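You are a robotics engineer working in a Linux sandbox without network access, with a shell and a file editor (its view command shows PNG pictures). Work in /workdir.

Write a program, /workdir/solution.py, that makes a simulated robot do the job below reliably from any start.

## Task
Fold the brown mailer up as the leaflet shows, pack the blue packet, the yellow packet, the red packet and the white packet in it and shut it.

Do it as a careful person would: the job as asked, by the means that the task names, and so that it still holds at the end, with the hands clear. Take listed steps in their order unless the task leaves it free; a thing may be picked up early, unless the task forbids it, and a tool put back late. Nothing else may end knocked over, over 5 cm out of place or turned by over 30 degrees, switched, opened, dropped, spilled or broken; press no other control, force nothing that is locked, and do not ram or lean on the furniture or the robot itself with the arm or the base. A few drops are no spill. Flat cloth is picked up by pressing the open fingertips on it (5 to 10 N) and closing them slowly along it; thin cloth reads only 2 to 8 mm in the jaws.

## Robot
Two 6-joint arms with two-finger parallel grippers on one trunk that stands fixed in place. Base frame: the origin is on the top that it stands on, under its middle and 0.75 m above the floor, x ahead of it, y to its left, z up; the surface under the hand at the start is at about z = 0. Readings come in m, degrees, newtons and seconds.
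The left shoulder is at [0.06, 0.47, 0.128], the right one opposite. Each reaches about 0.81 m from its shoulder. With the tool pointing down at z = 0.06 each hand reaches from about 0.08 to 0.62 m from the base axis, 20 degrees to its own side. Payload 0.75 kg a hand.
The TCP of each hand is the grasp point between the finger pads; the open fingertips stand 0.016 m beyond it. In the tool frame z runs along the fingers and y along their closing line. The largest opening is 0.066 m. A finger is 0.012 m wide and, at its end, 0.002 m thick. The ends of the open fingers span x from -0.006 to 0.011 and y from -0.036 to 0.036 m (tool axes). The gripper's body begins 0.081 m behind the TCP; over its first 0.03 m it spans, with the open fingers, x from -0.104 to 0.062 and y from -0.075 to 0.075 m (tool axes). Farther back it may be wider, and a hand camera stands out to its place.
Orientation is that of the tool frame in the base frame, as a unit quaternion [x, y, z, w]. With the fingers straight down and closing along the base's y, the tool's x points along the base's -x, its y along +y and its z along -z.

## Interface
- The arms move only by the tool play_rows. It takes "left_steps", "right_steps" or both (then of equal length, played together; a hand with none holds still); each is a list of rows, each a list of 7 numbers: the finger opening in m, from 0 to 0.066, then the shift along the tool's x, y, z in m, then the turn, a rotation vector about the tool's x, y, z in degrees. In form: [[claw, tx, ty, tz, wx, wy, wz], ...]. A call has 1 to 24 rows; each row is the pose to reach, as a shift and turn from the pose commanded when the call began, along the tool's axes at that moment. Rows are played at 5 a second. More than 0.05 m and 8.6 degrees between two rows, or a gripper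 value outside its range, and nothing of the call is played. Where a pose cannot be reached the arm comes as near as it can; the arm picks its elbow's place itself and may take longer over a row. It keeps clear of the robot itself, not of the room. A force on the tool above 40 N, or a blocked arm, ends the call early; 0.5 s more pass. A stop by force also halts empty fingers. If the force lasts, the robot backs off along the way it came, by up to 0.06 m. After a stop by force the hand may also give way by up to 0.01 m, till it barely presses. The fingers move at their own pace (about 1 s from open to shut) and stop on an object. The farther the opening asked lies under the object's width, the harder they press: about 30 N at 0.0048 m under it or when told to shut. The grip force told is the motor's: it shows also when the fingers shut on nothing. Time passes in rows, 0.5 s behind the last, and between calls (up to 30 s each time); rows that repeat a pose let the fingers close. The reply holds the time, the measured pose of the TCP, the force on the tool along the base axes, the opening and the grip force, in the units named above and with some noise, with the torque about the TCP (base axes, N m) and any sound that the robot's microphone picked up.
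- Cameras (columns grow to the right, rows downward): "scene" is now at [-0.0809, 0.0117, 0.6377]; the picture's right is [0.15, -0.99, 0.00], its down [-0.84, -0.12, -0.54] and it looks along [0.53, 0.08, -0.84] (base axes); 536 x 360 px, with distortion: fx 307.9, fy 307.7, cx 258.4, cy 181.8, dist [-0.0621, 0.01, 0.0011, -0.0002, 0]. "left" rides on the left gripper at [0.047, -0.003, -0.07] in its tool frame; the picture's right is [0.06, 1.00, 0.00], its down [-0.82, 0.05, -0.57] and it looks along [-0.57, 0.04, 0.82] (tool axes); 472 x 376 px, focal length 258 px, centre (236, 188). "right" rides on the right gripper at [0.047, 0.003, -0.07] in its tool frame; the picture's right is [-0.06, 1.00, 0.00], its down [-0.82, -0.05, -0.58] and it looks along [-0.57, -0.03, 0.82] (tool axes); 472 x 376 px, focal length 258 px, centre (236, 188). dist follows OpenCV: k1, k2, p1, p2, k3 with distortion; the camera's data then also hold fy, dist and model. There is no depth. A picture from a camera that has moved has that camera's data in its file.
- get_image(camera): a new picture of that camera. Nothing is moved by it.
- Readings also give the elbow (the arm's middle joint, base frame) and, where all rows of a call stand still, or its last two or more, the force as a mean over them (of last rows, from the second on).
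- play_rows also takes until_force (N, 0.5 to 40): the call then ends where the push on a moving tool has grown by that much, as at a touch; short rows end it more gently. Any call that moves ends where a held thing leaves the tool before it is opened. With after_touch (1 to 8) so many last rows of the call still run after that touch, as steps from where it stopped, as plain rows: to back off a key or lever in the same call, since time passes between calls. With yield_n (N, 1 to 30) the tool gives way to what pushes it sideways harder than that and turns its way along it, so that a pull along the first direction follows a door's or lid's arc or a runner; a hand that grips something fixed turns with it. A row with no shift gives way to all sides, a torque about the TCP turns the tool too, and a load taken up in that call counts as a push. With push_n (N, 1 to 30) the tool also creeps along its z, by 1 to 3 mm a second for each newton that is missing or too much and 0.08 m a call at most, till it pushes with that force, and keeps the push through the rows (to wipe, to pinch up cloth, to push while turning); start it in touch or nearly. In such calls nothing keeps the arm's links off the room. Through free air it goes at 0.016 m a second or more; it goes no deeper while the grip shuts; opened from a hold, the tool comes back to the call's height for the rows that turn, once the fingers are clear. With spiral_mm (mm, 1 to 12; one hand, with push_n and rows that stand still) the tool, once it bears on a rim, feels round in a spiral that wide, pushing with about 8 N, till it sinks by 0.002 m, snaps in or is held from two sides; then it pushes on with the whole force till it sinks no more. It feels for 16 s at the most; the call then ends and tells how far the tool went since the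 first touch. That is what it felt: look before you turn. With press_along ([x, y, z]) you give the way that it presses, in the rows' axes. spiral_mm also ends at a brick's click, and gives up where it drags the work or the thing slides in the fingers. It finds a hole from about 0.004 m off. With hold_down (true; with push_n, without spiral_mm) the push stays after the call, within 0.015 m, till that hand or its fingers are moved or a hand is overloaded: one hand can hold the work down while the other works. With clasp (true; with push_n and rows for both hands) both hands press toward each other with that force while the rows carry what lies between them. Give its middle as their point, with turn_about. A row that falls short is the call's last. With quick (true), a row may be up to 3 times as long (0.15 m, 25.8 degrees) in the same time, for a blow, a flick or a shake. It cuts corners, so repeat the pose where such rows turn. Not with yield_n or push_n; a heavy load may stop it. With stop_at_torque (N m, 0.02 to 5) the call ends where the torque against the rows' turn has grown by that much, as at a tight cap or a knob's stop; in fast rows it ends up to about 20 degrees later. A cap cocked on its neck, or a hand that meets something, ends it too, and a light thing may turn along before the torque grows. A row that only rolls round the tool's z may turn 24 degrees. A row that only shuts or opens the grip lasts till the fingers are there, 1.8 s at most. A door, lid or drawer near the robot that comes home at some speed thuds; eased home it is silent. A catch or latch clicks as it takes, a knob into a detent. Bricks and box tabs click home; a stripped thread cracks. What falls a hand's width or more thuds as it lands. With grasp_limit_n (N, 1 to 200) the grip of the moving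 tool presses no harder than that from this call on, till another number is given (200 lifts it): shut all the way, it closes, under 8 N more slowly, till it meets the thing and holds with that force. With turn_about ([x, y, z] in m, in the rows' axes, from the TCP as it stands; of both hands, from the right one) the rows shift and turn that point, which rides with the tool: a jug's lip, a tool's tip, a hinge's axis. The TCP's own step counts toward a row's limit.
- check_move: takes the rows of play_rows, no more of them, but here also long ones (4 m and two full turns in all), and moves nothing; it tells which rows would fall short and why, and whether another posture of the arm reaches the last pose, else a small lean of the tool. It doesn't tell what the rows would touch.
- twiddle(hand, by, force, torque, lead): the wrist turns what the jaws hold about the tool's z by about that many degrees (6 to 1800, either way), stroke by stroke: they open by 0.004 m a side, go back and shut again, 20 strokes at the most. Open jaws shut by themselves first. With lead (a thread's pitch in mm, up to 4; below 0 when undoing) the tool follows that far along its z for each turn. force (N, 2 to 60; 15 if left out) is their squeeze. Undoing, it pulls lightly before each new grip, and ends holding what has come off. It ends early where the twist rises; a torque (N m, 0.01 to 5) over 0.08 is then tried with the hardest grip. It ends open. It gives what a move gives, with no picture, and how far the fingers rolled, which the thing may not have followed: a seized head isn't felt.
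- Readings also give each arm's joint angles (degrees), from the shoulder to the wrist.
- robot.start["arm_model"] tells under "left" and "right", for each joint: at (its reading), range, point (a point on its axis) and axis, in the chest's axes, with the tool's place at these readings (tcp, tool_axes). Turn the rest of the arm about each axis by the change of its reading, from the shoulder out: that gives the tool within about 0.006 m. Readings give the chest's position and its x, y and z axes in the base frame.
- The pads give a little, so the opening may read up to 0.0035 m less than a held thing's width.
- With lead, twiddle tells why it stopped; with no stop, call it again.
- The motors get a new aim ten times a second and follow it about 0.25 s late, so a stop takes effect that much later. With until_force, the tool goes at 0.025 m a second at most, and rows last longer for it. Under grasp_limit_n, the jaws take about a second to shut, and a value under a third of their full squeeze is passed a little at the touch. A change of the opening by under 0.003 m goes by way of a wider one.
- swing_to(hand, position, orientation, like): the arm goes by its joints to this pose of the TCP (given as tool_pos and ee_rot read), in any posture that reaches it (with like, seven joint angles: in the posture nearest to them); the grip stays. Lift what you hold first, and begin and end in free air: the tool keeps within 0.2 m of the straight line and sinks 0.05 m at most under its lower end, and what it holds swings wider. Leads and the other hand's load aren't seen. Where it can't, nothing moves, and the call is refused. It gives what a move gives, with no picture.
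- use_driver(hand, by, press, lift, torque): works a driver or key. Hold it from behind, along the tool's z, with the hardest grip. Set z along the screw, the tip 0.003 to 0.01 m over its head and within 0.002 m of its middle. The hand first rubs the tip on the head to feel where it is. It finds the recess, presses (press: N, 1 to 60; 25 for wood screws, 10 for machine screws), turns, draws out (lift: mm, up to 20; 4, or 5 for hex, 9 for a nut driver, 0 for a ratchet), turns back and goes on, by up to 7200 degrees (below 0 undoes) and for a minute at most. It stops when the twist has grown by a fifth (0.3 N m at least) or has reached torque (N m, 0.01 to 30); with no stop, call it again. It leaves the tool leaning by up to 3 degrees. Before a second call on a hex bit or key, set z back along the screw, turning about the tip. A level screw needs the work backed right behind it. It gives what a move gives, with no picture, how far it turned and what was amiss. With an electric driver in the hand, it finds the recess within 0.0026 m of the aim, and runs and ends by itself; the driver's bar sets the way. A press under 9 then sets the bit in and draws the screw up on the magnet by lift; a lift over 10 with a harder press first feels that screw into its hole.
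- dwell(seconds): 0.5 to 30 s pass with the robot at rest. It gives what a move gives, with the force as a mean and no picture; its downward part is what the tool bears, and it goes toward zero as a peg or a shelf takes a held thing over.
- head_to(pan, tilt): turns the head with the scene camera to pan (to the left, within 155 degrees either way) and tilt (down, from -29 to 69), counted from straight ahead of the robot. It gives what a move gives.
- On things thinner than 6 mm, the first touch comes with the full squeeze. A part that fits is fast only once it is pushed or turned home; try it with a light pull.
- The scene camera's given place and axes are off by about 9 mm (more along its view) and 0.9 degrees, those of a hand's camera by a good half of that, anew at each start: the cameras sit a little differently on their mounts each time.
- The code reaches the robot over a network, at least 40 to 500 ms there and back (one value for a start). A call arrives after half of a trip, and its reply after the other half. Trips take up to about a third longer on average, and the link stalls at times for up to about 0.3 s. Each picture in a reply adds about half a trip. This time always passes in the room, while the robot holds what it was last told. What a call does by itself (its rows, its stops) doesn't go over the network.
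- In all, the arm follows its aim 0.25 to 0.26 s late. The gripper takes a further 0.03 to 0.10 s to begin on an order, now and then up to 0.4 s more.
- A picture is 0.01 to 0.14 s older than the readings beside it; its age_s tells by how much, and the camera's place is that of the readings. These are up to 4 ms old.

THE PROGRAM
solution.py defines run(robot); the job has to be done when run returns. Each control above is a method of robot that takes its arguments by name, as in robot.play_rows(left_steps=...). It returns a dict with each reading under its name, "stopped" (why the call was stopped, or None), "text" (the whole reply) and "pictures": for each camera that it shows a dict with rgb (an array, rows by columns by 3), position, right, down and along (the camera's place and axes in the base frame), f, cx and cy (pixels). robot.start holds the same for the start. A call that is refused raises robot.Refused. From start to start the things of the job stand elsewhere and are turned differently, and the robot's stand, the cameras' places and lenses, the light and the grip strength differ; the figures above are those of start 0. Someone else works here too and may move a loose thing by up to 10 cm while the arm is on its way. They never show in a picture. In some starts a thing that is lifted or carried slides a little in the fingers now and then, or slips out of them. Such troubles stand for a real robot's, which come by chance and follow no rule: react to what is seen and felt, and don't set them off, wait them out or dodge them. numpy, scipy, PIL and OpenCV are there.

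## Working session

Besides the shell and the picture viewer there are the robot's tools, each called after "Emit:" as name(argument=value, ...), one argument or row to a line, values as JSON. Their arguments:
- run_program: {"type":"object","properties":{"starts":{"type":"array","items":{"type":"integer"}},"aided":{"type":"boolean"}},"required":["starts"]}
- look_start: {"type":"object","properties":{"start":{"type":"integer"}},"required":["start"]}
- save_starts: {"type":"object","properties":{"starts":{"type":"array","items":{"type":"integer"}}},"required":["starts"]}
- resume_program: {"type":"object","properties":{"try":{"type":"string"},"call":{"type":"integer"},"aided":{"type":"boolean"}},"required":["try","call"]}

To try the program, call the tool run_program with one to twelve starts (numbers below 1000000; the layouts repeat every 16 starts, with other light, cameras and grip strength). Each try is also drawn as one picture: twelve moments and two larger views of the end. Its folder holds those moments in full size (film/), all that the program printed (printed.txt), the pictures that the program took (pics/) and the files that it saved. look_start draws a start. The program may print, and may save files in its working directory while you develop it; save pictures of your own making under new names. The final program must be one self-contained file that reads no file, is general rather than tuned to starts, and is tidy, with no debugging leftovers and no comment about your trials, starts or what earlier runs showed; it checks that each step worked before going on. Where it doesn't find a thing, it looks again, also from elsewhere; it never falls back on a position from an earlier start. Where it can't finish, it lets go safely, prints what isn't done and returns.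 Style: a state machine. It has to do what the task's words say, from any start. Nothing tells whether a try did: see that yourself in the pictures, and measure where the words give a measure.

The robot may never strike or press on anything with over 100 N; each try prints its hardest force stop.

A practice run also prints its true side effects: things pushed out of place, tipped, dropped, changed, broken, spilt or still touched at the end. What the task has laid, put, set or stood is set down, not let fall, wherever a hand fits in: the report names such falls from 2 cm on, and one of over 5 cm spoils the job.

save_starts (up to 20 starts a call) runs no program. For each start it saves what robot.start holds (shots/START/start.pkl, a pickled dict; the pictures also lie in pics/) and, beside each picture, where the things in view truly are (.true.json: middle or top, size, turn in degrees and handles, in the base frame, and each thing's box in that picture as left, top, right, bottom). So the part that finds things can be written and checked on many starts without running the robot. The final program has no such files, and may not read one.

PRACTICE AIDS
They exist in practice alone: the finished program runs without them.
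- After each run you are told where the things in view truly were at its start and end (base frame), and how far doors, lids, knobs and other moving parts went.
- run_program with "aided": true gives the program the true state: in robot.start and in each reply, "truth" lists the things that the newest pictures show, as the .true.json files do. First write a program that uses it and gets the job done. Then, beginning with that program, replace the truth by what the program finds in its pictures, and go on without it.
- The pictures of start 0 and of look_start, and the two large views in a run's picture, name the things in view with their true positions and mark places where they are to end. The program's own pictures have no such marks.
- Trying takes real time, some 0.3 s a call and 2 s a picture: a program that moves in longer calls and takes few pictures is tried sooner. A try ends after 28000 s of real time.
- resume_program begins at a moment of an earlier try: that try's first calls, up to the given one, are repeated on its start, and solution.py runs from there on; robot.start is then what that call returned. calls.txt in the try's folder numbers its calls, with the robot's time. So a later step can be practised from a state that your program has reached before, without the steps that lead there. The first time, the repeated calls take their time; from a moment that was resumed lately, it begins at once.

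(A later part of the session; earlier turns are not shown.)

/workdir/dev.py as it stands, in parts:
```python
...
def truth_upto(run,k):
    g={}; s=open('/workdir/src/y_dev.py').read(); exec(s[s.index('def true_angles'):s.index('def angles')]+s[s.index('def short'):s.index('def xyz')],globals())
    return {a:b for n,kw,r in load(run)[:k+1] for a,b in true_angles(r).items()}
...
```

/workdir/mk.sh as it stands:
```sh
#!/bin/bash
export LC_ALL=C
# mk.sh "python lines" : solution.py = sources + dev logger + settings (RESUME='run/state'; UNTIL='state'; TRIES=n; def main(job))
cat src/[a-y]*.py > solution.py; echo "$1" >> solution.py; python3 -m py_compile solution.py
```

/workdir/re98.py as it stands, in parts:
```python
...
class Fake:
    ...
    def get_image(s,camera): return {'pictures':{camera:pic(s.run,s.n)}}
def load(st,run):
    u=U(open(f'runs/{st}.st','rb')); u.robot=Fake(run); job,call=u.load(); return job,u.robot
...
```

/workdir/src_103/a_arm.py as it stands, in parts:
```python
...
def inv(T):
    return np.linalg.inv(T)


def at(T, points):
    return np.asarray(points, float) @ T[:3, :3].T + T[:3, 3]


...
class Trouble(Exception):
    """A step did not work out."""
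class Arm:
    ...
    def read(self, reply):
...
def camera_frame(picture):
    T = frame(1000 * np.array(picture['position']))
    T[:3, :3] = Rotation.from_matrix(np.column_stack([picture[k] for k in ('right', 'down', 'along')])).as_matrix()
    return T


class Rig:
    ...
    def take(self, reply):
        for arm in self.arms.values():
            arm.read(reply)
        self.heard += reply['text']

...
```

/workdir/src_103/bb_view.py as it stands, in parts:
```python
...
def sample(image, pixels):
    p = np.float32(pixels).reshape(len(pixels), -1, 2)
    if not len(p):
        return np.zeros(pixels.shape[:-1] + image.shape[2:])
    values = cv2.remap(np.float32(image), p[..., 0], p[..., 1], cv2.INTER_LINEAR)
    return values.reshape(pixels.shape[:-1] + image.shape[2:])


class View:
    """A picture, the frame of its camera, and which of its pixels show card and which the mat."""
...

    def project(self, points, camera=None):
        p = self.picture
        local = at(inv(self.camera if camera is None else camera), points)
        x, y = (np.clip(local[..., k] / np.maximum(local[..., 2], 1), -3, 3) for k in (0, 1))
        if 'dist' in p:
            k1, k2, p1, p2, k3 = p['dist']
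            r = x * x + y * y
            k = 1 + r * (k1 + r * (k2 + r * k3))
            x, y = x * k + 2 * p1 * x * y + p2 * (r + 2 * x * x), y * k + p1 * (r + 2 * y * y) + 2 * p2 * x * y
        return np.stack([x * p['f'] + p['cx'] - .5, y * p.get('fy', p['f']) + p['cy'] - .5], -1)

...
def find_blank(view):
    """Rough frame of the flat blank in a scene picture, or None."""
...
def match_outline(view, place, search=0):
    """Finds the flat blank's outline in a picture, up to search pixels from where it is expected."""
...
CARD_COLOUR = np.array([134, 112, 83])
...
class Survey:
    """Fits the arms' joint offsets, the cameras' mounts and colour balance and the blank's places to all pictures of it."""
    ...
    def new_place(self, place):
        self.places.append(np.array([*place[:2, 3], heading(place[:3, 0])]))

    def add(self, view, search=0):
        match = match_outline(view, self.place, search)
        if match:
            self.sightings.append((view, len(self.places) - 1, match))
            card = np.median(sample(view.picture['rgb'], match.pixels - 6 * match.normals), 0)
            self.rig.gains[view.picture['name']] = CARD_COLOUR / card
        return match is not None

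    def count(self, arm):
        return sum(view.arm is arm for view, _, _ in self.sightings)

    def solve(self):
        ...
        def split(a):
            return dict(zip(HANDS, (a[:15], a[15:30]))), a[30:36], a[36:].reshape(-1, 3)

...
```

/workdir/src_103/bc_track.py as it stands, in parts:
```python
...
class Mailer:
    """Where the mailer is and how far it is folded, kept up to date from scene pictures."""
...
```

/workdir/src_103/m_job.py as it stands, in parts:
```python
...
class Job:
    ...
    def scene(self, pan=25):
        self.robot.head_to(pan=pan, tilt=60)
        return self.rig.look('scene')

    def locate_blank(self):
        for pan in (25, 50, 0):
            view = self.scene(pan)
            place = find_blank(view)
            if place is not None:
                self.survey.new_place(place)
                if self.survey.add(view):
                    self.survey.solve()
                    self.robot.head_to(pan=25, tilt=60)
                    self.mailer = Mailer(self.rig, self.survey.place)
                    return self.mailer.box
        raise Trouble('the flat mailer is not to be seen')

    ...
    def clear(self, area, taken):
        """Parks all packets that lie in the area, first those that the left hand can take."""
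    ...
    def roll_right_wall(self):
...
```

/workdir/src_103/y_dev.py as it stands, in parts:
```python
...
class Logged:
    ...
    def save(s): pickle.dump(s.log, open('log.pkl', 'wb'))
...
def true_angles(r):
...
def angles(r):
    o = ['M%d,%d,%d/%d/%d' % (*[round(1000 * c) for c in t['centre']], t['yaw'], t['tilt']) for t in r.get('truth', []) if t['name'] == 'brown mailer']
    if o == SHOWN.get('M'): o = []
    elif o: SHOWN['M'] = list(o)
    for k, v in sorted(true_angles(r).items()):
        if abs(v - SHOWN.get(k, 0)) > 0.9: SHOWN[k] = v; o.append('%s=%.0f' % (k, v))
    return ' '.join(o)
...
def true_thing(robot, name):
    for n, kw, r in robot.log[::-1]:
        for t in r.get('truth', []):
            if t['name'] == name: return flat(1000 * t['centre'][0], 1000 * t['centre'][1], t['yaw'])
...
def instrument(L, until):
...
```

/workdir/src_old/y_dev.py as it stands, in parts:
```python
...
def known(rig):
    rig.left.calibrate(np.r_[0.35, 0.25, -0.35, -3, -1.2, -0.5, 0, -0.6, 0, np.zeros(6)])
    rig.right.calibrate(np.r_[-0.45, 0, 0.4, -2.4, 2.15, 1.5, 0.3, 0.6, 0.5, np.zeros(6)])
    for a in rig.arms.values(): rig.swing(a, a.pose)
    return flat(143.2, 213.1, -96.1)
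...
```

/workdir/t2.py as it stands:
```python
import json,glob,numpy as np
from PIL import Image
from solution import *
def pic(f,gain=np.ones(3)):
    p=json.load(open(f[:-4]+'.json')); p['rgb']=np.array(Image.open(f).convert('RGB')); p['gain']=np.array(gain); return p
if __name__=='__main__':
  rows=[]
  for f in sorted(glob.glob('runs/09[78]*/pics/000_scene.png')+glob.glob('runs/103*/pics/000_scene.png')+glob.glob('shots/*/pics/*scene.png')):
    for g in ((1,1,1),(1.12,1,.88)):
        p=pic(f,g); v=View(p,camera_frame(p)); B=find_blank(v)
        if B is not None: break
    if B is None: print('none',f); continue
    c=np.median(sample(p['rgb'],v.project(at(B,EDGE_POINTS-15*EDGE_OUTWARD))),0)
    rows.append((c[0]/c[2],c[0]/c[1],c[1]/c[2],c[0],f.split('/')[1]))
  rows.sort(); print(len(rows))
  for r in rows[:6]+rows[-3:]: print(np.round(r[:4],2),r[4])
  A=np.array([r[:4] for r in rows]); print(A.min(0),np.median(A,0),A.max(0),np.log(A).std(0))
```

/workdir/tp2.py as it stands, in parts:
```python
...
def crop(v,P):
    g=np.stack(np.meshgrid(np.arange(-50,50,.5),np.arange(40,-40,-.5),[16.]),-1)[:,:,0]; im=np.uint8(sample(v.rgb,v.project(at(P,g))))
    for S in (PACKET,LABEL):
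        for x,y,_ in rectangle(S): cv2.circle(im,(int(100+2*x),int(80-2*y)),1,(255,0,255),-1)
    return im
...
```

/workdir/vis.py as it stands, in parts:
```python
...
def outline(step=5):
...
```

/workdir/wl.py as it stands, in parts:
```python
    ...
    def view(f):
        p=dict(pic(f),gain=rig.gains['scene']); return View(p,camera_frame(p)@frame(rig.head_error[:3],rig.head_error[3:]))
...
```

View /workdir/v/a.png

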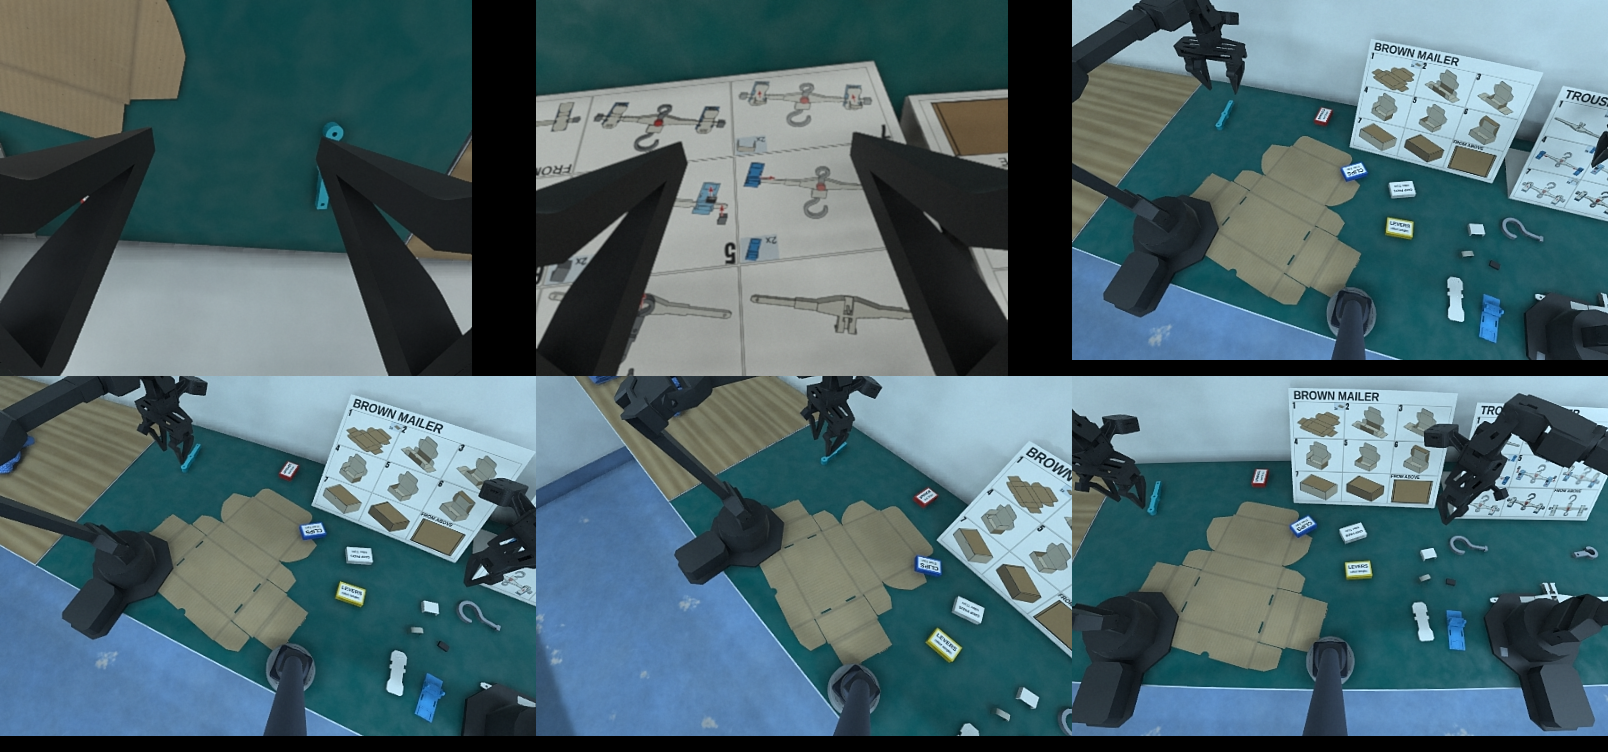

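```bash
cd /workdir && python3 - <<'E'
import re
p='src/bb_view.py'; s=open(p).read()
s=s.replace('''    def project(self, points, camera=None):
        p = self.picture
''','''    def tinted(self):
        """The picture as it is, and then under other colour balances, for a camera whose cast is not known."""
        for green, warmth in itertools.product((1, 0.92, 1.08), (1, 1.12, 0.89, 1.25, 0.8)):
            yield View(dict(self.picture, gain=self.picture['gain'] * (warmth, green, 1 / warmth)), self.camera, self.arm)

    def project(self, points, camera=None):
        p = self.picture
''')
s=s.replace('''        match = match_outline(view, self.place, search)
        if match:
            self.sightings.append((view, len(self.places) - 1, match))
            card = np.median(sample(view.picture['rgb'], match.pixels - 6 * match.normals), 0)
            self.rig.gains[view.picture['name']] = CARD_COLOUR / card
        return match is not None
''','''        """Takes the picture in if it shows the blank's outline."""
        for balanced in [view] if self.count(view.arm) else view.tinted():
            match = match_outline(balanced, self.place, search)
            if match:
                self.sightings.append((view, len(self.places) - 1, match))
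                card = np.median(sample(view.picture['rgb'], match.pixels - 6 * match.normals), 0)
                self.rig.gains[view.picture['name']] = CARD_COLOUR / card
                return True
        return False
''')
open(p,'w').write(s)
p='src/m_job.py'; s=open(p).read()
old=s[s.index("        for pan in (25, 50, 0):\n            view = self.scene(pan)"):s.index("        raise Trouble('the flat mailer is not to be seen')")]
new='''        for view in (view for pan in (25, 50, 0) for view in self.scene(pan).tinted()):
            place = find_blank(view)
            if place is not None:
                self.survey.new_place(place)
                if self.survey.add(view):
                    self.survey.solve()
                    self.robot.head_to(pan=25, tilt=60)
                    self.mailer = Mailer(self.rig, self.survey.place)
                    return self.mailer.box
'''
s=s.replace(old,new); open(p,'w').write(s)
E
./mk.sh "TRIES=3"
cat > t5.py <<'E'
# first sighting under synthetic casts
import pickle,itertools,time
from t2 import *
class R: pass
R_=pickle.load(open('casts.pkl','rb'))
import random; random.seed(1)
for r in [x for x in R_ if '120021' in x[3]]+random.sample(R_,5):
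  out=[]
  for w,g in ((1,1),(.8,1),(.87,1),(1.2,1),(1.3,1),(1,1.12),(1,.88),(.88,1.08)):
    p=pic(r[3]); p['rgb']=np.uint8(np.clip(p['rgb']*np.array([w,g,1/w]),0,255)); p['name']='scene'
    rig=R(); rig.gains={}; s=Survey(rig); ok=False
    for k,v in enumerate(View(p,camera_frame(p)).tinted()):
        B=find_blank(v)
        if B is not None:
            s.new_place(B)
            if s.add(v): ok=True; break
    out.append('%d:%s:%d'%(k,np.int32(s.places[-1]).tolist(),len(s.sightings[0][2].points)) if ok else 'X')
  print(r[3].split('/')[1],*out)
E
time python3 t5.py
```

```text
103_start120021 1:[152, 264, -105]:258 X 3:[152, 264, -105]:252 0:[152, 264, -105]:261 0:[152, 264, -105]:261 3:[152, 264, -105]:263 1:[152, 264, -105]:256 8:[152, 264, -105]:256
097_start70136 0:[192, 184, 96]:217 1:[184, 184, 99]:171 1:[192, 184, 96]:219 0:[192, 184, 96]:214 0:[192, 184, 96]:213 0:[184, 184, 99]:270 0:[192, 184, 96]:215 1:[192, 184, 96]:252
0 0:[144, 216, -96]:270 1:[144, 216, -96]:218 1:[144, 216, -96]:273 0:[144, 216, -96]:266 0:[144, 216, -96]:266 0:[144, 216, -96]:273 0:[144, 216, -96]:266 1:[144, 216, -96]:274
7 0:[160, 280, -69]:249 1:[160, 288, -69]:241 1:[160, 280, -69]:250 0:[160, 280, -69]:250 2:[160, 280, -69]:253 0:[160, 288, -69]:256 0:[160, 280, -69]:246 0:[160, 288, -69]:170
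5 0:[136, 256, -105]:260 1:[136, 256, -105]:198 1:[136, 256, -105]:260 0:[144, 256, -105]:261 0:[144, 256, -105]:259 0:[136, 256, -105]:264 0:[144, 256, -105]:259 1:[136, 256, -105]:264
32 0:[136, 216, -96]:263 3:[136, 216, -96]:265 1:[136, 216, -96]:260 0:[136, 216, -96]:266 0:[136, 208, -96]:265 1:[136, 216, -96]:269 0:[136, 216, -96]:256 1:[136, 216, -96]:252
real	0m15.808s
user	0m15.886s
sys	0m0.112s
```

```bash
cd /workdir && ./mk.sh "TRIES=2; UNTIL='pack'"; cat ps.py seg.sh why.sh
```

```text
from dev import *
import re,sys
truth_upto('091_start130',0); from dev import true_angles
for d in sorted(sum((glob.glob('runs/'+a+'*') for a in sys.argv[2:]),[])):
    run=d[5:]; log=load(run); h=sys.argv[1]; H={'r':'right','l':'left'}[h]
    c=[int(l.split()[0]) for l in open(d+'/out.txt') if re.match(r'\d+ +\.pinch_side '+h,l)][:5]
    o=[]; A={}
    for k,(n,kw,r) in enumerate(log[:c[-1]+1]):
        A.update(true_angles(r))
        M=[t for t in r.get('truth',[]) if t['name']=='brown mailer']
        if M: m=M[0]
        if k in c: o.append('%.0f/%.0f z%.0f F%.0f g%.0f%s'%(A[h+'wt'],A[h+'iw'],m['centre'][2]*1000,r[H+'_force'][2],r[H+'_grip_force'],'*' if 'click' in r['text'] else ''))
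        if k==c[0]: w='%d,%d'%(A['bw'],A['fw'])
    print(run[:3]+run[9:],w,' | '.join(o))
#!/bin/bash
# seg.sh RUN FROM TO : lines of out.txt with call numbers in the range
awk -v a=$2 -v b=$3 '{ if ($1 ~ /^[0-9]+$/) n=$1; if (n>=a && n<=b) print }' runs/$1/out.txt | cut -c1-${4:-150}
#!/bin/bash
# why.sh [lines] : states, troubles and the lines before the last-state's first trouble of the newest run
N=$(ls runs | tail -1 | cut -c1-3); for d in $(ls -d runs/${N}_* | sort -t t -k3 -n); do f=$d/out.txt; echo "== $d: $(grep STATE $f | tail -1 | cut -d' ' -f3-5)"; grep -E '^[a-z]|^EXC|^The' $f | cut -c1-${2:-130}; s=$(grep -E '^[a-z].*:' $f | tail -1 | cut -d: -f1); n=$(grep -nE "^$s:|^EXC" $f | head -1 | cut -d: -f1); [ "${1:-8}" != 0 ] && head -n $((${n:-9999}-1)) $f | tail -n ${1:-8} | cut -c1-130; done; date
```

Emit:
run_program(
  starts=[120106,120021,120174],
  aided=true,
)

```text
start 120106: the program ran to its end; ended at 829 s after 389 calls; force stops 0; side effects: none; picture: runs/104_start120106/film.png
truly, at the start (base frame, m): brown mailer middle [0.07, 0.288, 0.002], turned -78.0 degrees; blue packet middle [0.463, 0.284, 0.008], turned 138.0 degrees; brown mailer inside top [0.074, 0.289, 0.003], turned -78.0 degrees; yellow packet middle [0.101, -0.052, 0.008], turned -168.0 degrees; red packet middle [0.348, -0.103, 0.008], turned 82.0 degrees; white packet middle [0.489, 0.156, 0.008], turned 58.0 degrees; leaflet middle [0.494, -0.56, 0.133], turned -90.0 degrees; large grey hook middle [0.301, -0.376, 0.005], turned -10.0 degrees; brown mailer tuck flap middle [0.351, 0.348, 0.002], turned to -0.0 degrees (shut 90.0, open 0.0); brown mailer left lid wing middle [0.236, 0.447, 0.002], turned to 0.0 degrees (shut 90.0, open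 0.0); teal dryer arm middle [0.475, 0.548, 0.008], turned -173.0 degrees; brown mailer lid middle [0.26, 0.329, 0.002], turned to 0.0 degrees (shut 90.0, open 0.0); white neck cover middle [0.275, -0.26, 0.007], turned -78.0 degrees; brown mailer left back ear middle [0.136, 0.44, 0.002], turned to 0.0 degrees (shut 90.0, open 0.0); black grip pad middle [0.195, -0.305, 0.004], turned -105.0 degrees; white hanger frame middle [0.157, -0.56, 0.01], turned -90.0 degrees
truly, at the end (base frame, m): brown mailer middle [0.236, 0.085, 0.002], turned -91.0 degrees; blue packet middle [0.441, 0.47, 0.008], turned 180.0 degrees; brown mailer inside top [0.24, 0.085, 0.003], turned -91.0 degrees; yellow packet middle [0.485, 0.401, 0.008], turned -154.0 degrees; red packet middle [0.357, 0.573, 0.008], turned 54.0 degrees; white packet middle [0.349, 0.474, 0.008], turned 0.0 degrees; white neck cover middle [0.275, -0.26, 0.007], turned -78.0 degrees; wide steel spring middle [0.2, -0.235, 0.01], turned -70.0 degrees; brown mailer right lid wing middle [0.302, -0.038, 0.131], turned to 0.0 degrees (shut 90.0, open 0.0); black grip pad middle [0.195, -0.305, 0.004], turned -105.0 degrees; brown mailer left lid wing middle [0.308, 0.203, 0.131], turned to 1.1 degrees (shut 90.0, open 0.0); large grey hook middle [0.301, -0.376, 0.005], turned -10.0 degrees; white hanger lever middle [0.094, -0.216, 0.004], turned -85.0 degrees; brown mailer right wall top middle [0.233, -0.021, 0.065], turned to 89.0 degrees (shut 90.0, open 0.0); blue hanger jaw middle [0.074, -0.293, 0.012], turned -96.0 degrees; brown mailer right outer wall middle [0.233, -0.024, 0.033], turned to 89.5 degrees (shut 90.0, open 0.0)
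truly, parts that move: brown mailer tuck flap turns from 90 (shut) to 0 (open) degrees: -0 at the start, -1.2 to 0.9 on the way, 0.4 at the end; brown mailer left lid wing turns from 90 (shut) to 0 (open) degrees: 0 at the start, 0 to 1.1 on the way, 1.1 at the end; brown mailer lid turns from 90 (shut) to 0 (open) degrees: 0 at the start, -0.5 to 0.9 on the way, 0.2 at the end; brown mailer left back ear turns from 90 (shut) to 0 (open) degrees: 0 at the start, 0 to 168.1 on the way, 89.6 at the end; brown mailer back wall turns from 90 (shut) to 0 (open) degrees: -0 at the start, -0.5 to 140.5 on the way, 88.7 at the end; brown mailer right lid wing turns from 90 (shut) to 0 (open) degrees: 0 at the start, 0 to 0.1 on the way, 0 at the end; brown mailer right back ear turns from 90 (shut) to 0 (open) degrees: 0 at the start, -32.3 to 166.1 on the way, 89.6 at the end; brown mailer right wall top turns from 90 (shut) to 0 (open) degrees: 0 at the start, 0 to 92.1 on the way, 89 at the end

start 120021: the program ran to its end; ended at 703 s after 345 calls; force stops 0; side effects: none; picture: runs/104_start120021/film.png
truly, at the start (base frame, m): brown mailer middle [0.136, 0.254, 0.002], turned -104.0 degrees; blue packet middle [0.362, 0.079, 0.01], turned 127.0 degrees; brown mailer inside top [0.14, 0.253, 0.003], turned -104.0 degrees; yellow packet middle [0.226, -0.07, 0.008], turned -86.0 degrees; red packet middle [0.554, 0.227, 0.008], turned -3.0 degrees; white packet middle [0.342, -0.06, 0.008], turned 111.0 degrees; leaflet middle [0.494, -0.56, 0.133], turned -90.0 degrees; large grey hook middle [0.301, -0.376, 0.005], turned -10.0 degrees; brown mailer left lid wing middle [0.355, 0.325, 0.002], turned to 0.0 degrees (shut 90.0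, open 0.0); brown mailer left back ear middle [0.262, 0.362, 0.002], turned to 0.0 degrees (shut 90.0, open 0.0); teal dryer arm middle [0.475, 0.548, 0.008], turned -173.0 degrees; brown mailer left inner wall middle [0.186, 0.457, 0.002], turned to 0.0 degrees (shut 90.0, open 0.0); brown mailer left wall top middle [0.178, 0.424, 0.002], turned to 0.0 degrees (shut 90.0, open 0.0); brown mailer left outer wall middle [0.169, 0.39, 0.002], turned to -0.0 degrees (shut 90.0, open 0.0); white neck cover middle [0.275, -0.26, 0.007], turned -78.0 degrees; brown mailer lid middle [0.325, 0.208, 0.002], turned to -0.0 degrees (shut 90.0, open 0.0)
truly, at the end (base frame, m): brown mailer middle [0.243, 0.08, 0.002], turned -91.0 degrees; blue packet middle [0.442, 0.469, 0.008], turned -180.0 degrees; brown mailer inside top [0.247, 0.08, 0.003], turned -91.0 degrees; yellow packet middle [0.493, 0.4, 0.008], turned -9.0 degrees; red packet middle [0.554, 0.227, 0.008], turned -3.0 degrees; white packet middle [0.352, 0.471, 0.008], turned -142.0 degrees; white neck cover middle [0.275, -0.26, 0.007], turned -78.0 degrees; wide steel spring middle [0.2, -0.235, 0.01], turned -70.0 degrees; brown mailer right lid wing middle [0.313, -0.042, 0.131], turned to 0.1 degrees (shut 90.0, open 0.0); black grip pad middle [0.195, -0.305, 0.004], turned -105.0 degrees; large grey hook middle [0.301, -0.376, 0.005], turned -10.0 degrees; brown mailer left lid wing middle [0.318, 0.199, 0.131], turned to 1.2 degrees (shut 90.0, open 0.0); brown mailer right wall top middle [0.24, -0.025, 0.065], turned to 88.2 degrees (shut 90.0, open 0.0); white hanger lever middle [0.094, -0.216, 0.004], turned -85.0 degrees; blue hanger jaw middle [0.074, -0.293, 0.012], turned -96.0 degrees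; brown mailer right outer wall middle [0.24, -0.029, 0.033], turned to 89.5 degrees (shut 90.0, open 0.0)
truly, parts that move: brown mailer left lid wing turns from 90 (shut) to 0 (open) degrees: 0 at the start, 0 to 1.3 on the way, 1.2 at the end; brown mailer left back ear turns from 90 (shut) to 0 (open) degrees: 0 at the start, -1.2 to 171.8 on the way, 89.6 at the end; brown mailer left inner wall turns from 90 (shut) to 0 (open) degrees: 0 at the start, 0 to 109.1 on the way, 88.5 at the end; brown mailer left wall top turns from 90 (shut) to 0 (open) degrees: 0 at the start, 0 to 95.4 on the way, 90.8 at the end; brown mailer left outer wall turns from 90 (shut) to 0 (open) degrees: -0 at the start, -0 to 90.2 on the way, 89.5 at the end; brown mailer lid turns from 90 (shut) to 0 (open) degrees: -0 at the start, -0.5 to 0.8 on the way, -0 at the end; brown mailer back wall turns from 90 (shut) to 0 (open) degrees: -0 at the start, -0.6 to 140.7 on the way, 87.1 at the end; brown mailer tuck flap turns from 90 (shut) to 0 (open) degrees: 0 at the start, -1.9 to 0.1 on the way, -1 at the end

start 120174: the program ran to its end; ended at 806 s after 354 calls; force stops 0; side effects: none; picture: runs/104_start120174/film.png
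truly, at the start (base frame, m): brown mailer middle [0.135, 0.217, 0.002], turned -68.0 degrees; blue packet middle [0.526, 0.361, 0.008], turned -106.0 degrees; brown mailer inside top [0.138, 0.219, 0.003], turned -68.0 degrees; yellow packet middle [0.21, -0.091, 0.008], turned 56.0 degrees; red packet middle [0.335, -0.028, 0.008], turned 59.0 degrees; white packet middle [0.572, 0.233, 0.008], turned -93.0 degrees; leaflet middle [0.494, -0.56, 0.133], turned -90.0 degrees; large grey hook middle [0.301, -0.376, 0.005], turned -10.0 degrees; white neck cover middle [0.275, -0.26, 0.007], turned -78.0 degrees; black grip pad middle [0.195, -0.305, 0.004], turned -105.0 degrees; white hanger frame middle [0.157, -0.56, 0.01], turned -90.0 degrees; brown mailer left lid wing middle [0.27, 0.403, 0.002], turned to 0.0 degrees (shut 90.0, open 0.0); wide steel spring middle [0.2, -0.235, 0.01], turned -70.0 degrees; teal dryer arm middle [0.475, 0.548, 0.008], turned -173.0 degrees; brown mailer left back ear middle [0.173, 0.379, 0.002], turned to 0.0 degrees (shut 90.0, open 0.0); brown mailer tuck flap middle [0.4, 0.327, 0.002], turned to -0.0 degrees (shut 90.0, open 0.0)
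truly, at the end (base frame, m): brown mailer middle [0.24, 0.078, 0.002], turned -92.0 degrees; blue packet middle [0.526, 0.361, 0.008], turned -106.0 degrees; brown mailer inside top [0.244, 0.078, 0.003], turned -92.0 degrees; yellow packet middle [0.377, 0.511, 0.008], turned -141.0 degrees; red packet middle [0.452, 0.462, 0.008], turned -148.0 degrees; white packet middle [0.572, 0.233, 0.008], turned -93.0 degrees; white neck cover middle [0.275, -0.26, 0.007], turned -78.0 degrees; wide steel spring middle [0.2, -0.235, 0.01], turned -70.0 degrees; brown mailer right lid wing middle [0.304, -0.045, 0.131], turned to 0.2 degrees (shut 90.0, open 0.0); black grip pad middle [0.195, -0.305, 0.004], turned -105.0 degrees; brown mailer left lid wing middle [0.311, 0.196, 0.131], turned to 0.8 degrees (shut 90.0, open 0.0); large grey hook middle [0.301, -0.376, 0.005], turned -10.0 degrees; brown mailer right wall top middle [0.236, -0.027, 0.065], turned to 90.5 degrees (shut 90.0, open 0.0); white hanger lever middle [0.094, -0.216, 0.004], turned -85.0 degrees; blue hanger jaw middle [0.074, -0.293, 0.012], turned -96.0 degrees; brown mailer right outer wall middle [0.236, -0.031, 0.033], turned to 89.5 degrees (shut 90.0, open 0.0)
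truly, parts that move: brown mailer left lid wing turns from 90 (shut) to 0 (open) degrees: 0 at the start, 0 to 0.8 on the way, 0.8 at the end; brown mailer left back ear turns from 90 (shut) to 0 (open) degrees: 0 at the start, -1.1 to 169.9 on the way, 89.6 at the end; brown mailer tuck flap turns from 90 (shut) to 0 (open) degrees: -0 at the start, -1.6 to 0.9 on the way, -0.6 at the end; brown mailer lid turns from 90 (shut) to 0 (open) degrees: -0 at the start, -0.5 to 0.9 on the way, 0.4 at the end; brown mailer back wall turns from 90 (shut) to 0 (open) degrees: -0 at the start, -0 to 140.6 on the way, 89.2 at the end; brown mailer left outer wall turns from 90 (shut) to 0 (open) degrees: 0 at the start, 0 to 90.4 on the way, 89.6 at the end; brown mailer right lid wing turns from 90 (shut) to 0 (open) degrees: 0 at the start, 0 to 0.3 on the way, 0.2 at the end; brown mailer right back ear turns from 90 (shut) to 0 (open) degrees: 0 at the start, -33.3 to 166 on the way, 89.6 at the end
```

```bash
cd /workdir; diff <(awk '{print $1,$4}' runs/103_start120106/calls.txt | head -345) <(awk '{print $1,$4}' runs/104_start120106/calls.txt| head -345) | head -8; grep -n STATE runs/104_start120106/out.txt | cut -c1-120; a=$(grep 'STATE roll_right' runs/104_start120106/out.txt | cut -d' ' -f1); b=$(grep 'STATE roll_left' runs/104_start120106/out.txt | cut -d' ' -f1); ./seg.sh 104_start120106 $((a+20)) $b; ./why.sh 0
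```

```text
127,133c127,133
< 127 play_rows
< 128 head_to
< 129 get_image
< 130 head_to
< 131 get_image
< 132 play_rows
< 133 get_image
1:0 STATE find_things call 0 M70,288,2/-78/0
16:33 STATE spread_blank call 33 M70,288,2/-78/0
47:82 STATE clear_work_area call 82 M120,199,2/-70/0
102:174 STATE raise_back_wall call 174 M120,199,2/-70/0
138:209 STATE raise_front_wall call 209 M110,193,2/-66/0 bw=73 lbe=2
176:247 STATE fold_ears call 247 M247,127,2/-82/0 bw=69
226:296 STATE roll_right_wall call 296 M236,84,2/-90/0
282:350 STATE roll_left_wall call 350 M243,87,2/-90/0 rwt=90
323:389 STATE pack call 389 M236,85,2/-91/0 llw=1 row=90 rwt=89
316 LOOK roll_right_wall q0 244,85,-89 err 2.7,0.4,0.2 rfe=87(76) lfe=89(81)
317  .raise_side r e-0,-1,0 F-5,-12,-2 w66.0 rfe=90 riw=6 row=90 rwt=7
318  .raise_side r e-0,-1,-1 F2,2,-7 w66.0 rfe=87 riw=1 row=41 rwt=1
319  .travel<raise_side r e-0,1,0 F1,2,-6 w66.0 
320  .withdraw<leave_floor l e-1,0,0 F0,-1,-7 w0.0 lfe=78
321  .retire l e-2,1,1 F7,-4,0 w0.0 
322  .travel<retire l e1,0,2 F-6,1,-6 w0.0 
323 LOOK roll_right_wall q0 245,84,-89 err 3.1,-0.0,0.4 lfe=89(78)
324  .travel<hover l e-2,1,-1 F0,-2,5 w0.0 
325  .hover<press_ears l e-1,1,-0 F-0,-1,5 w0.0 
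326  .press_ears l e1,1,0 F6,-3,-6 w0.0 fw=72
327  .press_ears l e1,-1,1 F2,0,-8 w0.0 bw=72
328  .press_ears l e-1,0,-2 F-0,1,18 w37.4 bw=85 fw=84 lbe=88 lfe=80
329  .roll_right_wall l e-1,0,-2 F0,1,17 w33.1 bw=87 fw=86
330 LOOK roll_right_wall q0 245,84,-89 err 3.2,-0.3,0.4 lfe=89(80)
331  .travel<curl_side r e-1,1,-1 F0,-1,5 w0.0 
332  .curl_side r e1,3,4 F-3,-6,4 w35.2 rbe=90 rfe=90 riw=12 row=90 rwt=64
333  .ease_front_ear l e-2,1,-3 F6,-3,-2 w39.6 bw=88 fw=83 lbe=86
334  .pinch_side r e-1,1,0 F-0,2,5 w31.5 fw=85 lfe=77 riw=68 rwt=92
335  .pinch_side r e2,-0,-1 F2,4,-9 w8.3 M243,87,4/-89/1 bw=89 fw=84 lbe=88 riw=111 rwt=69
336  .pinch_side r e2,-1,-3 F3,9,23 w8.3 M243,87,2/-90/0 lbe=86 lfe=76 riw=109 rwt=71
337  .pinch_side r e2,-1,-1 F-0,0,23 w8.3 riw=107 rwt=73
338  .pinch_side r e3,0,-0 F0,2,-5 w35.7 riw=104 rwt=75
339  .travel<hover r e1,-1,-1 F-1,-3,2 w24.3 
340  .hover<seat_side r e1,-0,-0 F1,1,5 w24.3 
TEXT 341 ['heard: click, click']
341  .seat_side r e0,0,3 F1,3,-6 w24.3 fw=85 riw=91 row=90 rwt=88
342  .travel<hover r e1,2,2 F-3,-8,1 w24.3 
343  .hover<seat_side r e1,1,1 F0,0,4 w24.3 
344  .seat_side r e-0,-1,1 F1,3,-6 w24.3 riw=90 rwt=90
345  .retire r e1,-2,0 F5,11,-0 w24.3 lfe=75
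346  .travel<retire r e1,-1,2 F0,1,-6 w24.3 
347  .travel<retire r e1,2,1 F0,-0,-7 w24.3 
348  .roll_right_wall l e-1,-0,0 F2,1,-7 w40.0 lbe=85
349  .retire l e1,-3,-1 F8,-1,-3 w40.0 
350  .travel<retire l e-1,-0,1 F-5,1,-5 w40.0 
350 STATE roll_left_wall call 350 M243,87,2/-90/0 rwt=90
== runs/104_start120021: pack call 345
== runs/104_start120106: pack call 389
== runs/104_start120174: pack call 354
raise back wall: the blank slipped out of the fingers
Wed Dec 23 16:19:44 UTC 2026
```

```bash
cd /workdir && cat > ex/p103.py <<'E'
def run(robot):
    L = Logged(robot); sys.stdout = open('out.txt', 'w', buffering=1); instrument(L, None)
    try:
        u = U(open('/workdir/runs/104_start120106/roll_right_wall.st', 'rb')); u.robot = L; job, call = u.load(); rig = job.rig
        def dump():
            for c in ('scene', 'left', 'right'): r = L.get_image(camera=c); SHOWN.clear(); print(c, angles(r))
            B = true_thing(L, 'brown mailer')
            for a in rig.arms.values(): print(a.hand, 'tip in box', at(inv(B), a.tip), 'F', a.force, 'w', a.width)
        rig.take(robot.start); dump()
        probe(job, dump)
    except Exception as e: print('EXC', repr(e), [(f.name, f.lineno) for f in traceback.extract_tb(e.__traceback__)][1:])
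    finally: L.save()
def probe(job, dump): pass
E
./mk.sh "$(cat ex/p103.py)"; python3 -c "
from PIL import Image
fs=['runs/103_start120106/pics/%s_scene.png'%n for n in (327,334,336,362)]+['runs/104_start120106/pics/%s_scene.png'%n for n in (323,330)]
W=Image.new('RGB',(540*3,480*2))
for i,f in enumerate(fs): W.paste(Image.open(f).crop((160,110,340,270)).resize((540,480),Image.LANCZOS),(540*(i%3),480*(i//3)))
W.save('v/a.png')"
```

```text
Traceback (most recent call last):
  File "<string>", line 5, in <module>
    for i,f in enumerate(fs): W.paste(Image.open(f).crop((160,110,340,270)).resize((540,480),Image.LANCZOS),(540*(i%3),480*(i//3)))
                                      ~~~~~~~~~~^^^
FileNotFoundError: [Errno 2] No such file or directory: 'runs/103_start120106/pics/327_scene.png'
```

View /workdir/v/a.png

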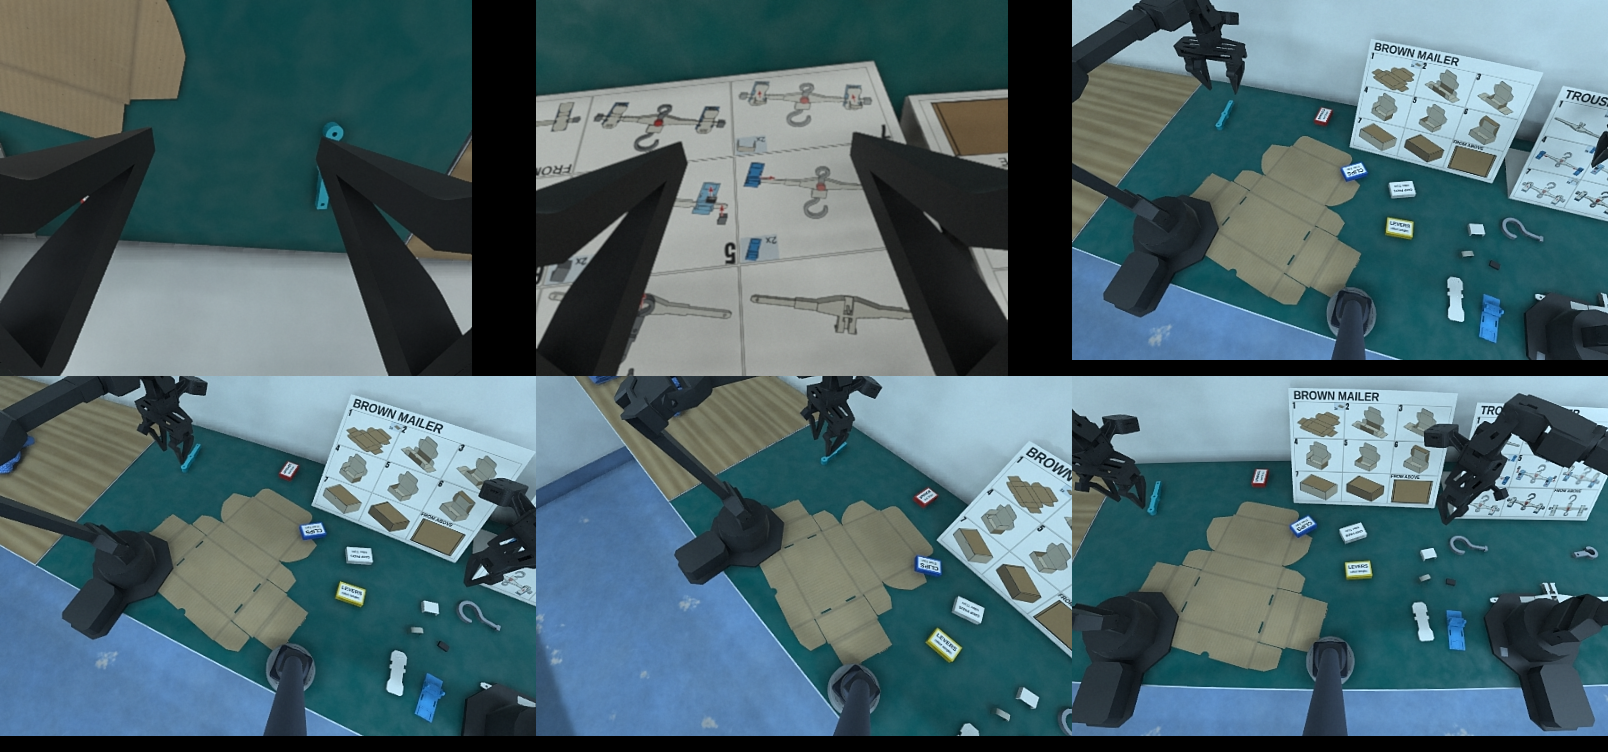

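Emit:
resume_program(
  try="103_start120106",
  call=339,
  aided=true,
)

```text
start 120106: the program ran to its end; ended at 748 s after 3 calls; force stops 0; side effects: sample box right inner is still touched; sample box left back ear is still touched; picture: runs/105_start120106/film.png
truly, at the start (base frame, m): brown mailer middle [0.07, 0.288, 0.002], turned -78.0 degrees; blue packet middle [0.463, 0.284, 0.008], turned 138.0 degrees; brown mailer inside top [0.074, 0.289, 0.003], turned -78.0 degrees; yellow packet middle [0.101, -0.052, 0.008], turned -168.0 degrees; red packet middle [0.348, -0.103, 0.008], turned 82.0 degrees; white packet middle [0.489, 0.156, 0.008], turned 58.0 degrees; leaflet middle [0.494, -0.56, 0.133], turned -90.0 degrees; large grey hook middle [0.301, -0.376, 0.005], turned -10.0 degrees; brown mailer tuck flap middle [0.351, 0.348, 0.002], turned to -0.0 degrees (shut 90.0, open 0.0); brown mailer left lid wing middle [0.236, 0.447, 0.002], turned to 0.0 degrees (shut 90.0, open 0.0); teal dryer arm middle [0.475, 0.548, 0.008], turned -173.0 degrees; brown mailer lid middle [0.26, 0.329, 0.002], turned to 0.0 degrees (shut 90.0, open 0.0); white neck cover middle [0.275, -0.26, 0.007], turned -78.0 degrees; brown mailer left back ear middle [0.136, 0.44, 0.002], turned to 0.0 degrees (shut 90.0, open 0.0); black grip pad middle [0.195, -0.305, 0.004], turned -105.0 degrees; white hanger frame middle [0.157, -0.56, 0.01], turned -90.0 degrees
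truly, at the end (base frame, m): brown mailer middle [0.243, 0.09, 0.002], turned -90.0 degrees; blue packet middle [0.441, 0.47, 0.008], turned -180.0 degrees; brown mailer inside top [0.247, 0.09, 0.003], turned -90.0 degrees; yellow packet middle [0.487, 0.402, 0.008], turned -154.0 degrees; red packet middle [0.539, 0.502, 0.008], turned 73.0 degrees; white packet middle [0.35, 0.466, 0.008], turned -1.0 degrees; brown mailer right wall top middle [0.243, -0.014, 0.066], turned to 59.4 degrees (shut 90.0, open 0.0); brown mailer right inner wall middle [0.243, 0.018, 0.078], turned to 12.2 degrees (shut 90.0, open 0.0); brown mailer left front ear middle [0.2, 0.201, 0.037], turned to 78.3 degrees (shut 90.0, open 0.0); brown mailer right outer wall middle [0.243, -0.018, 0.033], turned to 90.4 degrees (shut 90.0, open 0.0); brown mailer left back ear middle [0.281, 0.198, 0.033], turned to 84.5 degrees (shut 90.0, open 0.0); brown mailer right front ear middle [0.2, -0.011, 0.037], turned to 96.2 degrees (shut 90.0, open 0.0); brown mailer right back ear middle [0.281, -0.015, 0.033], turned to 90.0 degrees (shut 90.0, open 0.0); brown mailer left outer wall middle [0.244, 0.23, 0.002], turned to 0.7 degrees (shut 90.0, open 0.0); brown mailer right lid wing middle [0.314, -0.03, 0.131], turned to 0.0 degrees (shut 90.0, open 0.0); brown mailer left wall top middle [0.244, 0.265, 0.002], turned to 0.6 degrees (shut 90.0, open 0.0)
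truly, parts that move: brown mailer tuck flap turns from 90 (shut) to 0 (open) degrees: -0 at the start, -1.8 to 0.5 on the way, -0.7 at the end; brown mailer left lid wing turns from 90 (shut) to 0 (open) degrees: 0 at the start, 0 to 0.8 on the way, 0.7 at the end; brown mailer lid turns from 90 (shut) to 0 (open) degrees: 0 at the start, -0.6 to 0.8 on the way, -0.6 at the end; brown mailer left back ear turns from 90 (shut) to 0 (open) degrees: 0 at the start, -1.1 to 170 on the way, 84.5 at the end; brown mailer back wall turns from 90 (shut) to 0 (open) degrees: -0 at the start, -0.6 to 140.7 on the way, 87.8 at the end; brown mailer right lid wing turns from 90 (shut) to 0 (open) degrees: 0 at the start, 0 to 0.1 on the way, 0 at the end; brown mailer right back ear turns from 90 (shut) to 0 (open) degrees: 0 at the start, -34.5 to 163.2 on the way, 90 at the end; brown mailer right wall top turns from 90 (shut) to 0 (open) degrees: 0 at the start, 0 to 59.4 on the way, 59.4 at the end
```

```bash
cd /workdir; d=runs/$(ls runs | tail -1); echo $d; cat $d/out.txt; ls $d/pics | grep png; ls runs/103_start120106/pics | grep png | tail -42 | tr '\n' ' '
```

```text
runs/105_start120106
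scene M243,90,2/-90/0 bw=88 fw=78 lbe=84 lfe=78 rfe=96 riw=12 rwt=59
left M243,90,2/-90/0 bw=88 fw=78 lbe=84 lfe=78 rbe=90 rfe=96 riw=12 row=90 rwt=59
right M243,90,2/-90/0 bw=88 fw=78 lbe=84 lfe=78 rbe=90 rfe=96 riw=12 row=90 rwt=59
left tip in box [-87.3  -2.5  60.5] F [ 5.9 -3.3 -5.2] w 35.6
right tip in box [98.7 -2.2 69.7] F [-2.4 -6.8  3.8] w 35.1
391_scene.png
392_left.png
393_right.png
175_right.png 187_scene.png 189_scene.png 191_left.png 203_scene.png 205_scene.png 213_scene.png 242_scene.png 243_scene.png 247_scene.png 249_scene.png 259_scene.png 265_scene.png 280_scene.png 281_scene.png 285_scene.png 287_scene.png 291_scene.png 298_scene.png 306_right.png 312_scene.png 320_scene.png 328_left.png 334_scene.png 338_scene.png 347_scene.png 354_scene.png 361_scene.png 368_scene.png 370_scene.png 397_scene.png 404_scene.png 419_scene.png 426_scene.png 441_scene.png 448_scene.png 474_scene.png 481_scene.png 483_scene.png 509_scene.png 516_scene.png 518_scene.png 
```

```bash
cd /workdir; cat dev.py | head -60; cat > fw.py <<'E'
from dev import *
import re,sys
truth_upto('091_start130',0); from dev import true_angles
for d in sorted(sum((glob.glob('runs/'+a+'*') for a in sys.argv[1:]),[])):
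    run=d[5:]
    try: log=load(run)
    except Exception: continue
    L=[l.split() for l in open(d+'/out.txt') if re.match(r'\d+ +\.(press_ears l|roll_right_wall l|curl_side r|ease_front_ear l|pinch_side r)',l)]
    if not L: continue
    n=[k for k,l in enumerate(L) if 'pinch' in l[1]]
    if not n: continue
    L=L[2:n[0]+1]; c={int(l[0]):l[1][1:3] for l in L}; o=[]; A={}
    for k,(n,kw,r) in enumerate(log[:max(c)+1]):
        A.update(true_angles(r))
        if k in c: o.append('%s %.0f/%.0f'%(c[k],A['bw'],A['fw'])+(' t%.0f'%A['rwt'] if A['rwt']>20 else ' F%.0f'%r['left_force'][2]))
    print(run[:3],run[9:].rjust(6),' | '.join(o))
E
python3 fw.py 089 091 092 093 096 099 104
```

```text
import glob,pickle
exec(''.join(open(f).read() for f in sorted(glob.glob('/workdir/src/[a-x]*.py'))))
np.set_printoptions(suppress=True,precision=1,linewidth=200)
def load(r): return pickle.load(open(sorted(glob.glob(f'/workdir/runs/{r}*'))[0]+'/log.pkl','rb'))
def shot(i): return pickle.load(open(f'/workdir/shots/{i}/start.pkl','rb'))
class Fake:
    def __init__(s,start): s.start=start
class U(pickle.Unpickler):
    def persistent_load(s,i): return None if i=='r' else globals()[i]
def state(p): return U(open(f'/workdir/runs/{p}.st','rb')).load()[0]
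def xyz(T): return np.r_[T[:2,3],heading(T[:3,0])]
def views(run,job,first=0):
    o={}; rig=job.rig; G={(v.arm.hand if v.arm else 'scene'):CARD_COLOUR/np.median(sample(v.picture['rgb'],m.pixels-6*m.normals),0) for v,_,m in job.survey.sightings}
    for k,(n,kw,r) in enumerate(load(run)):
        if 'left_tool_pos' in r: rig.take(r)
        if n=='get_image' and k>=first:
            c=kw['camera']; p=dict(r['pictures'][c],name=c,gain=G[c]); o[k]=View(p,camera_frame(p)@frame(rig.head_error[:3],rig.head_error[3:])) if c=='scene' else View(p,rig.arms[c].camera); o[k].truth=r.get('truth',[]); o[k].name=c
    return o
def truth_upto(run,k):
    g={}; s=open('/workdir/src/y_dev.py').read(); exec(s[s.index('def true_angles'):s.index('def angles')]+s[s.index('def short'):s.index('def xyz')],globals())
    return {a:b for n,kw,r in load(run)[:k+1] for a,b in true_angles(r).items()}
def draw(v,box,angles,names=None,scale=1):
    im=cv2.resize(np.uint8(v.rgb),None,fx=scale,fy=scale); F=panel_frames(box,angles)
    for n,p in PANELS.items():
        if names is None or n in names: cv2.polylines(im,[np.int32((v.project(at(F[n],[(x,y,1.5) for x,y in p.outline]))+.5)*scale)],True,(255,0,0),1)
    return im
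def shot_view(i,c='scene'):
    p=dict(shot(i)['pictures'][c],name=c,gain=np.ones(3)); v=View(p,camera_frame(p)); m=match_outline(v,find_blank(v))
    p['gain']=CARD_COLOUR/np.median(sample(p['rgb'],m.pixels-6*m.normals),0); return View(p,camera_frame(p))Traceback (most recent call last):
  File "/workdir/fw.py", line 3, in <module>
    truth_upto('091_start130',0); from dev import true_angles
    ~~~~~~~~~~^^^^^^^^^^^^^^^^^^
  File "/workdir/dev.py", line 21, in truth_upto
    return {a:b for n,kw,r in load(run)[:k+1] for a,b in true_angles(r).items()}
                              ~~~~^^^^^
  File "/workdir/dev.py", line 4, in load
    def load(r): return pickle.load(open(sorted(glob.glob(f'/workdir/runs/{r}*'))[0]+'/log.pkl','rb'))
                                    ~~~~^^^^^^^^^^^^^^^^^^^^^^^^^^^^^^^^^^^^^^^^^^^^^^^^^^^^^^^^^^^^^
FileNotFoundError: [Errno 2] No such file or directory: '/workdir/runs/091_start130/log.pkl'
```

```bash
cd /workdir && python3 -c "
from PIL import Image
W=Image.new('RGB',(540+472*2,480))
W.paste(Image.open('runs/105_start120106/pics/391_scene.png').crop((190,90,370,250)).resize((540,480),Image.LANCZOS),(0,0))
W.paste(Image.open('runs/105_start120106/pics/392_left.png'),(540,0));W.paste(Image.open('runs/105_start120106/pics/393_right.png'),(540+472,0))
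W.save('v/a.png')"
```

```text
(no output)
```

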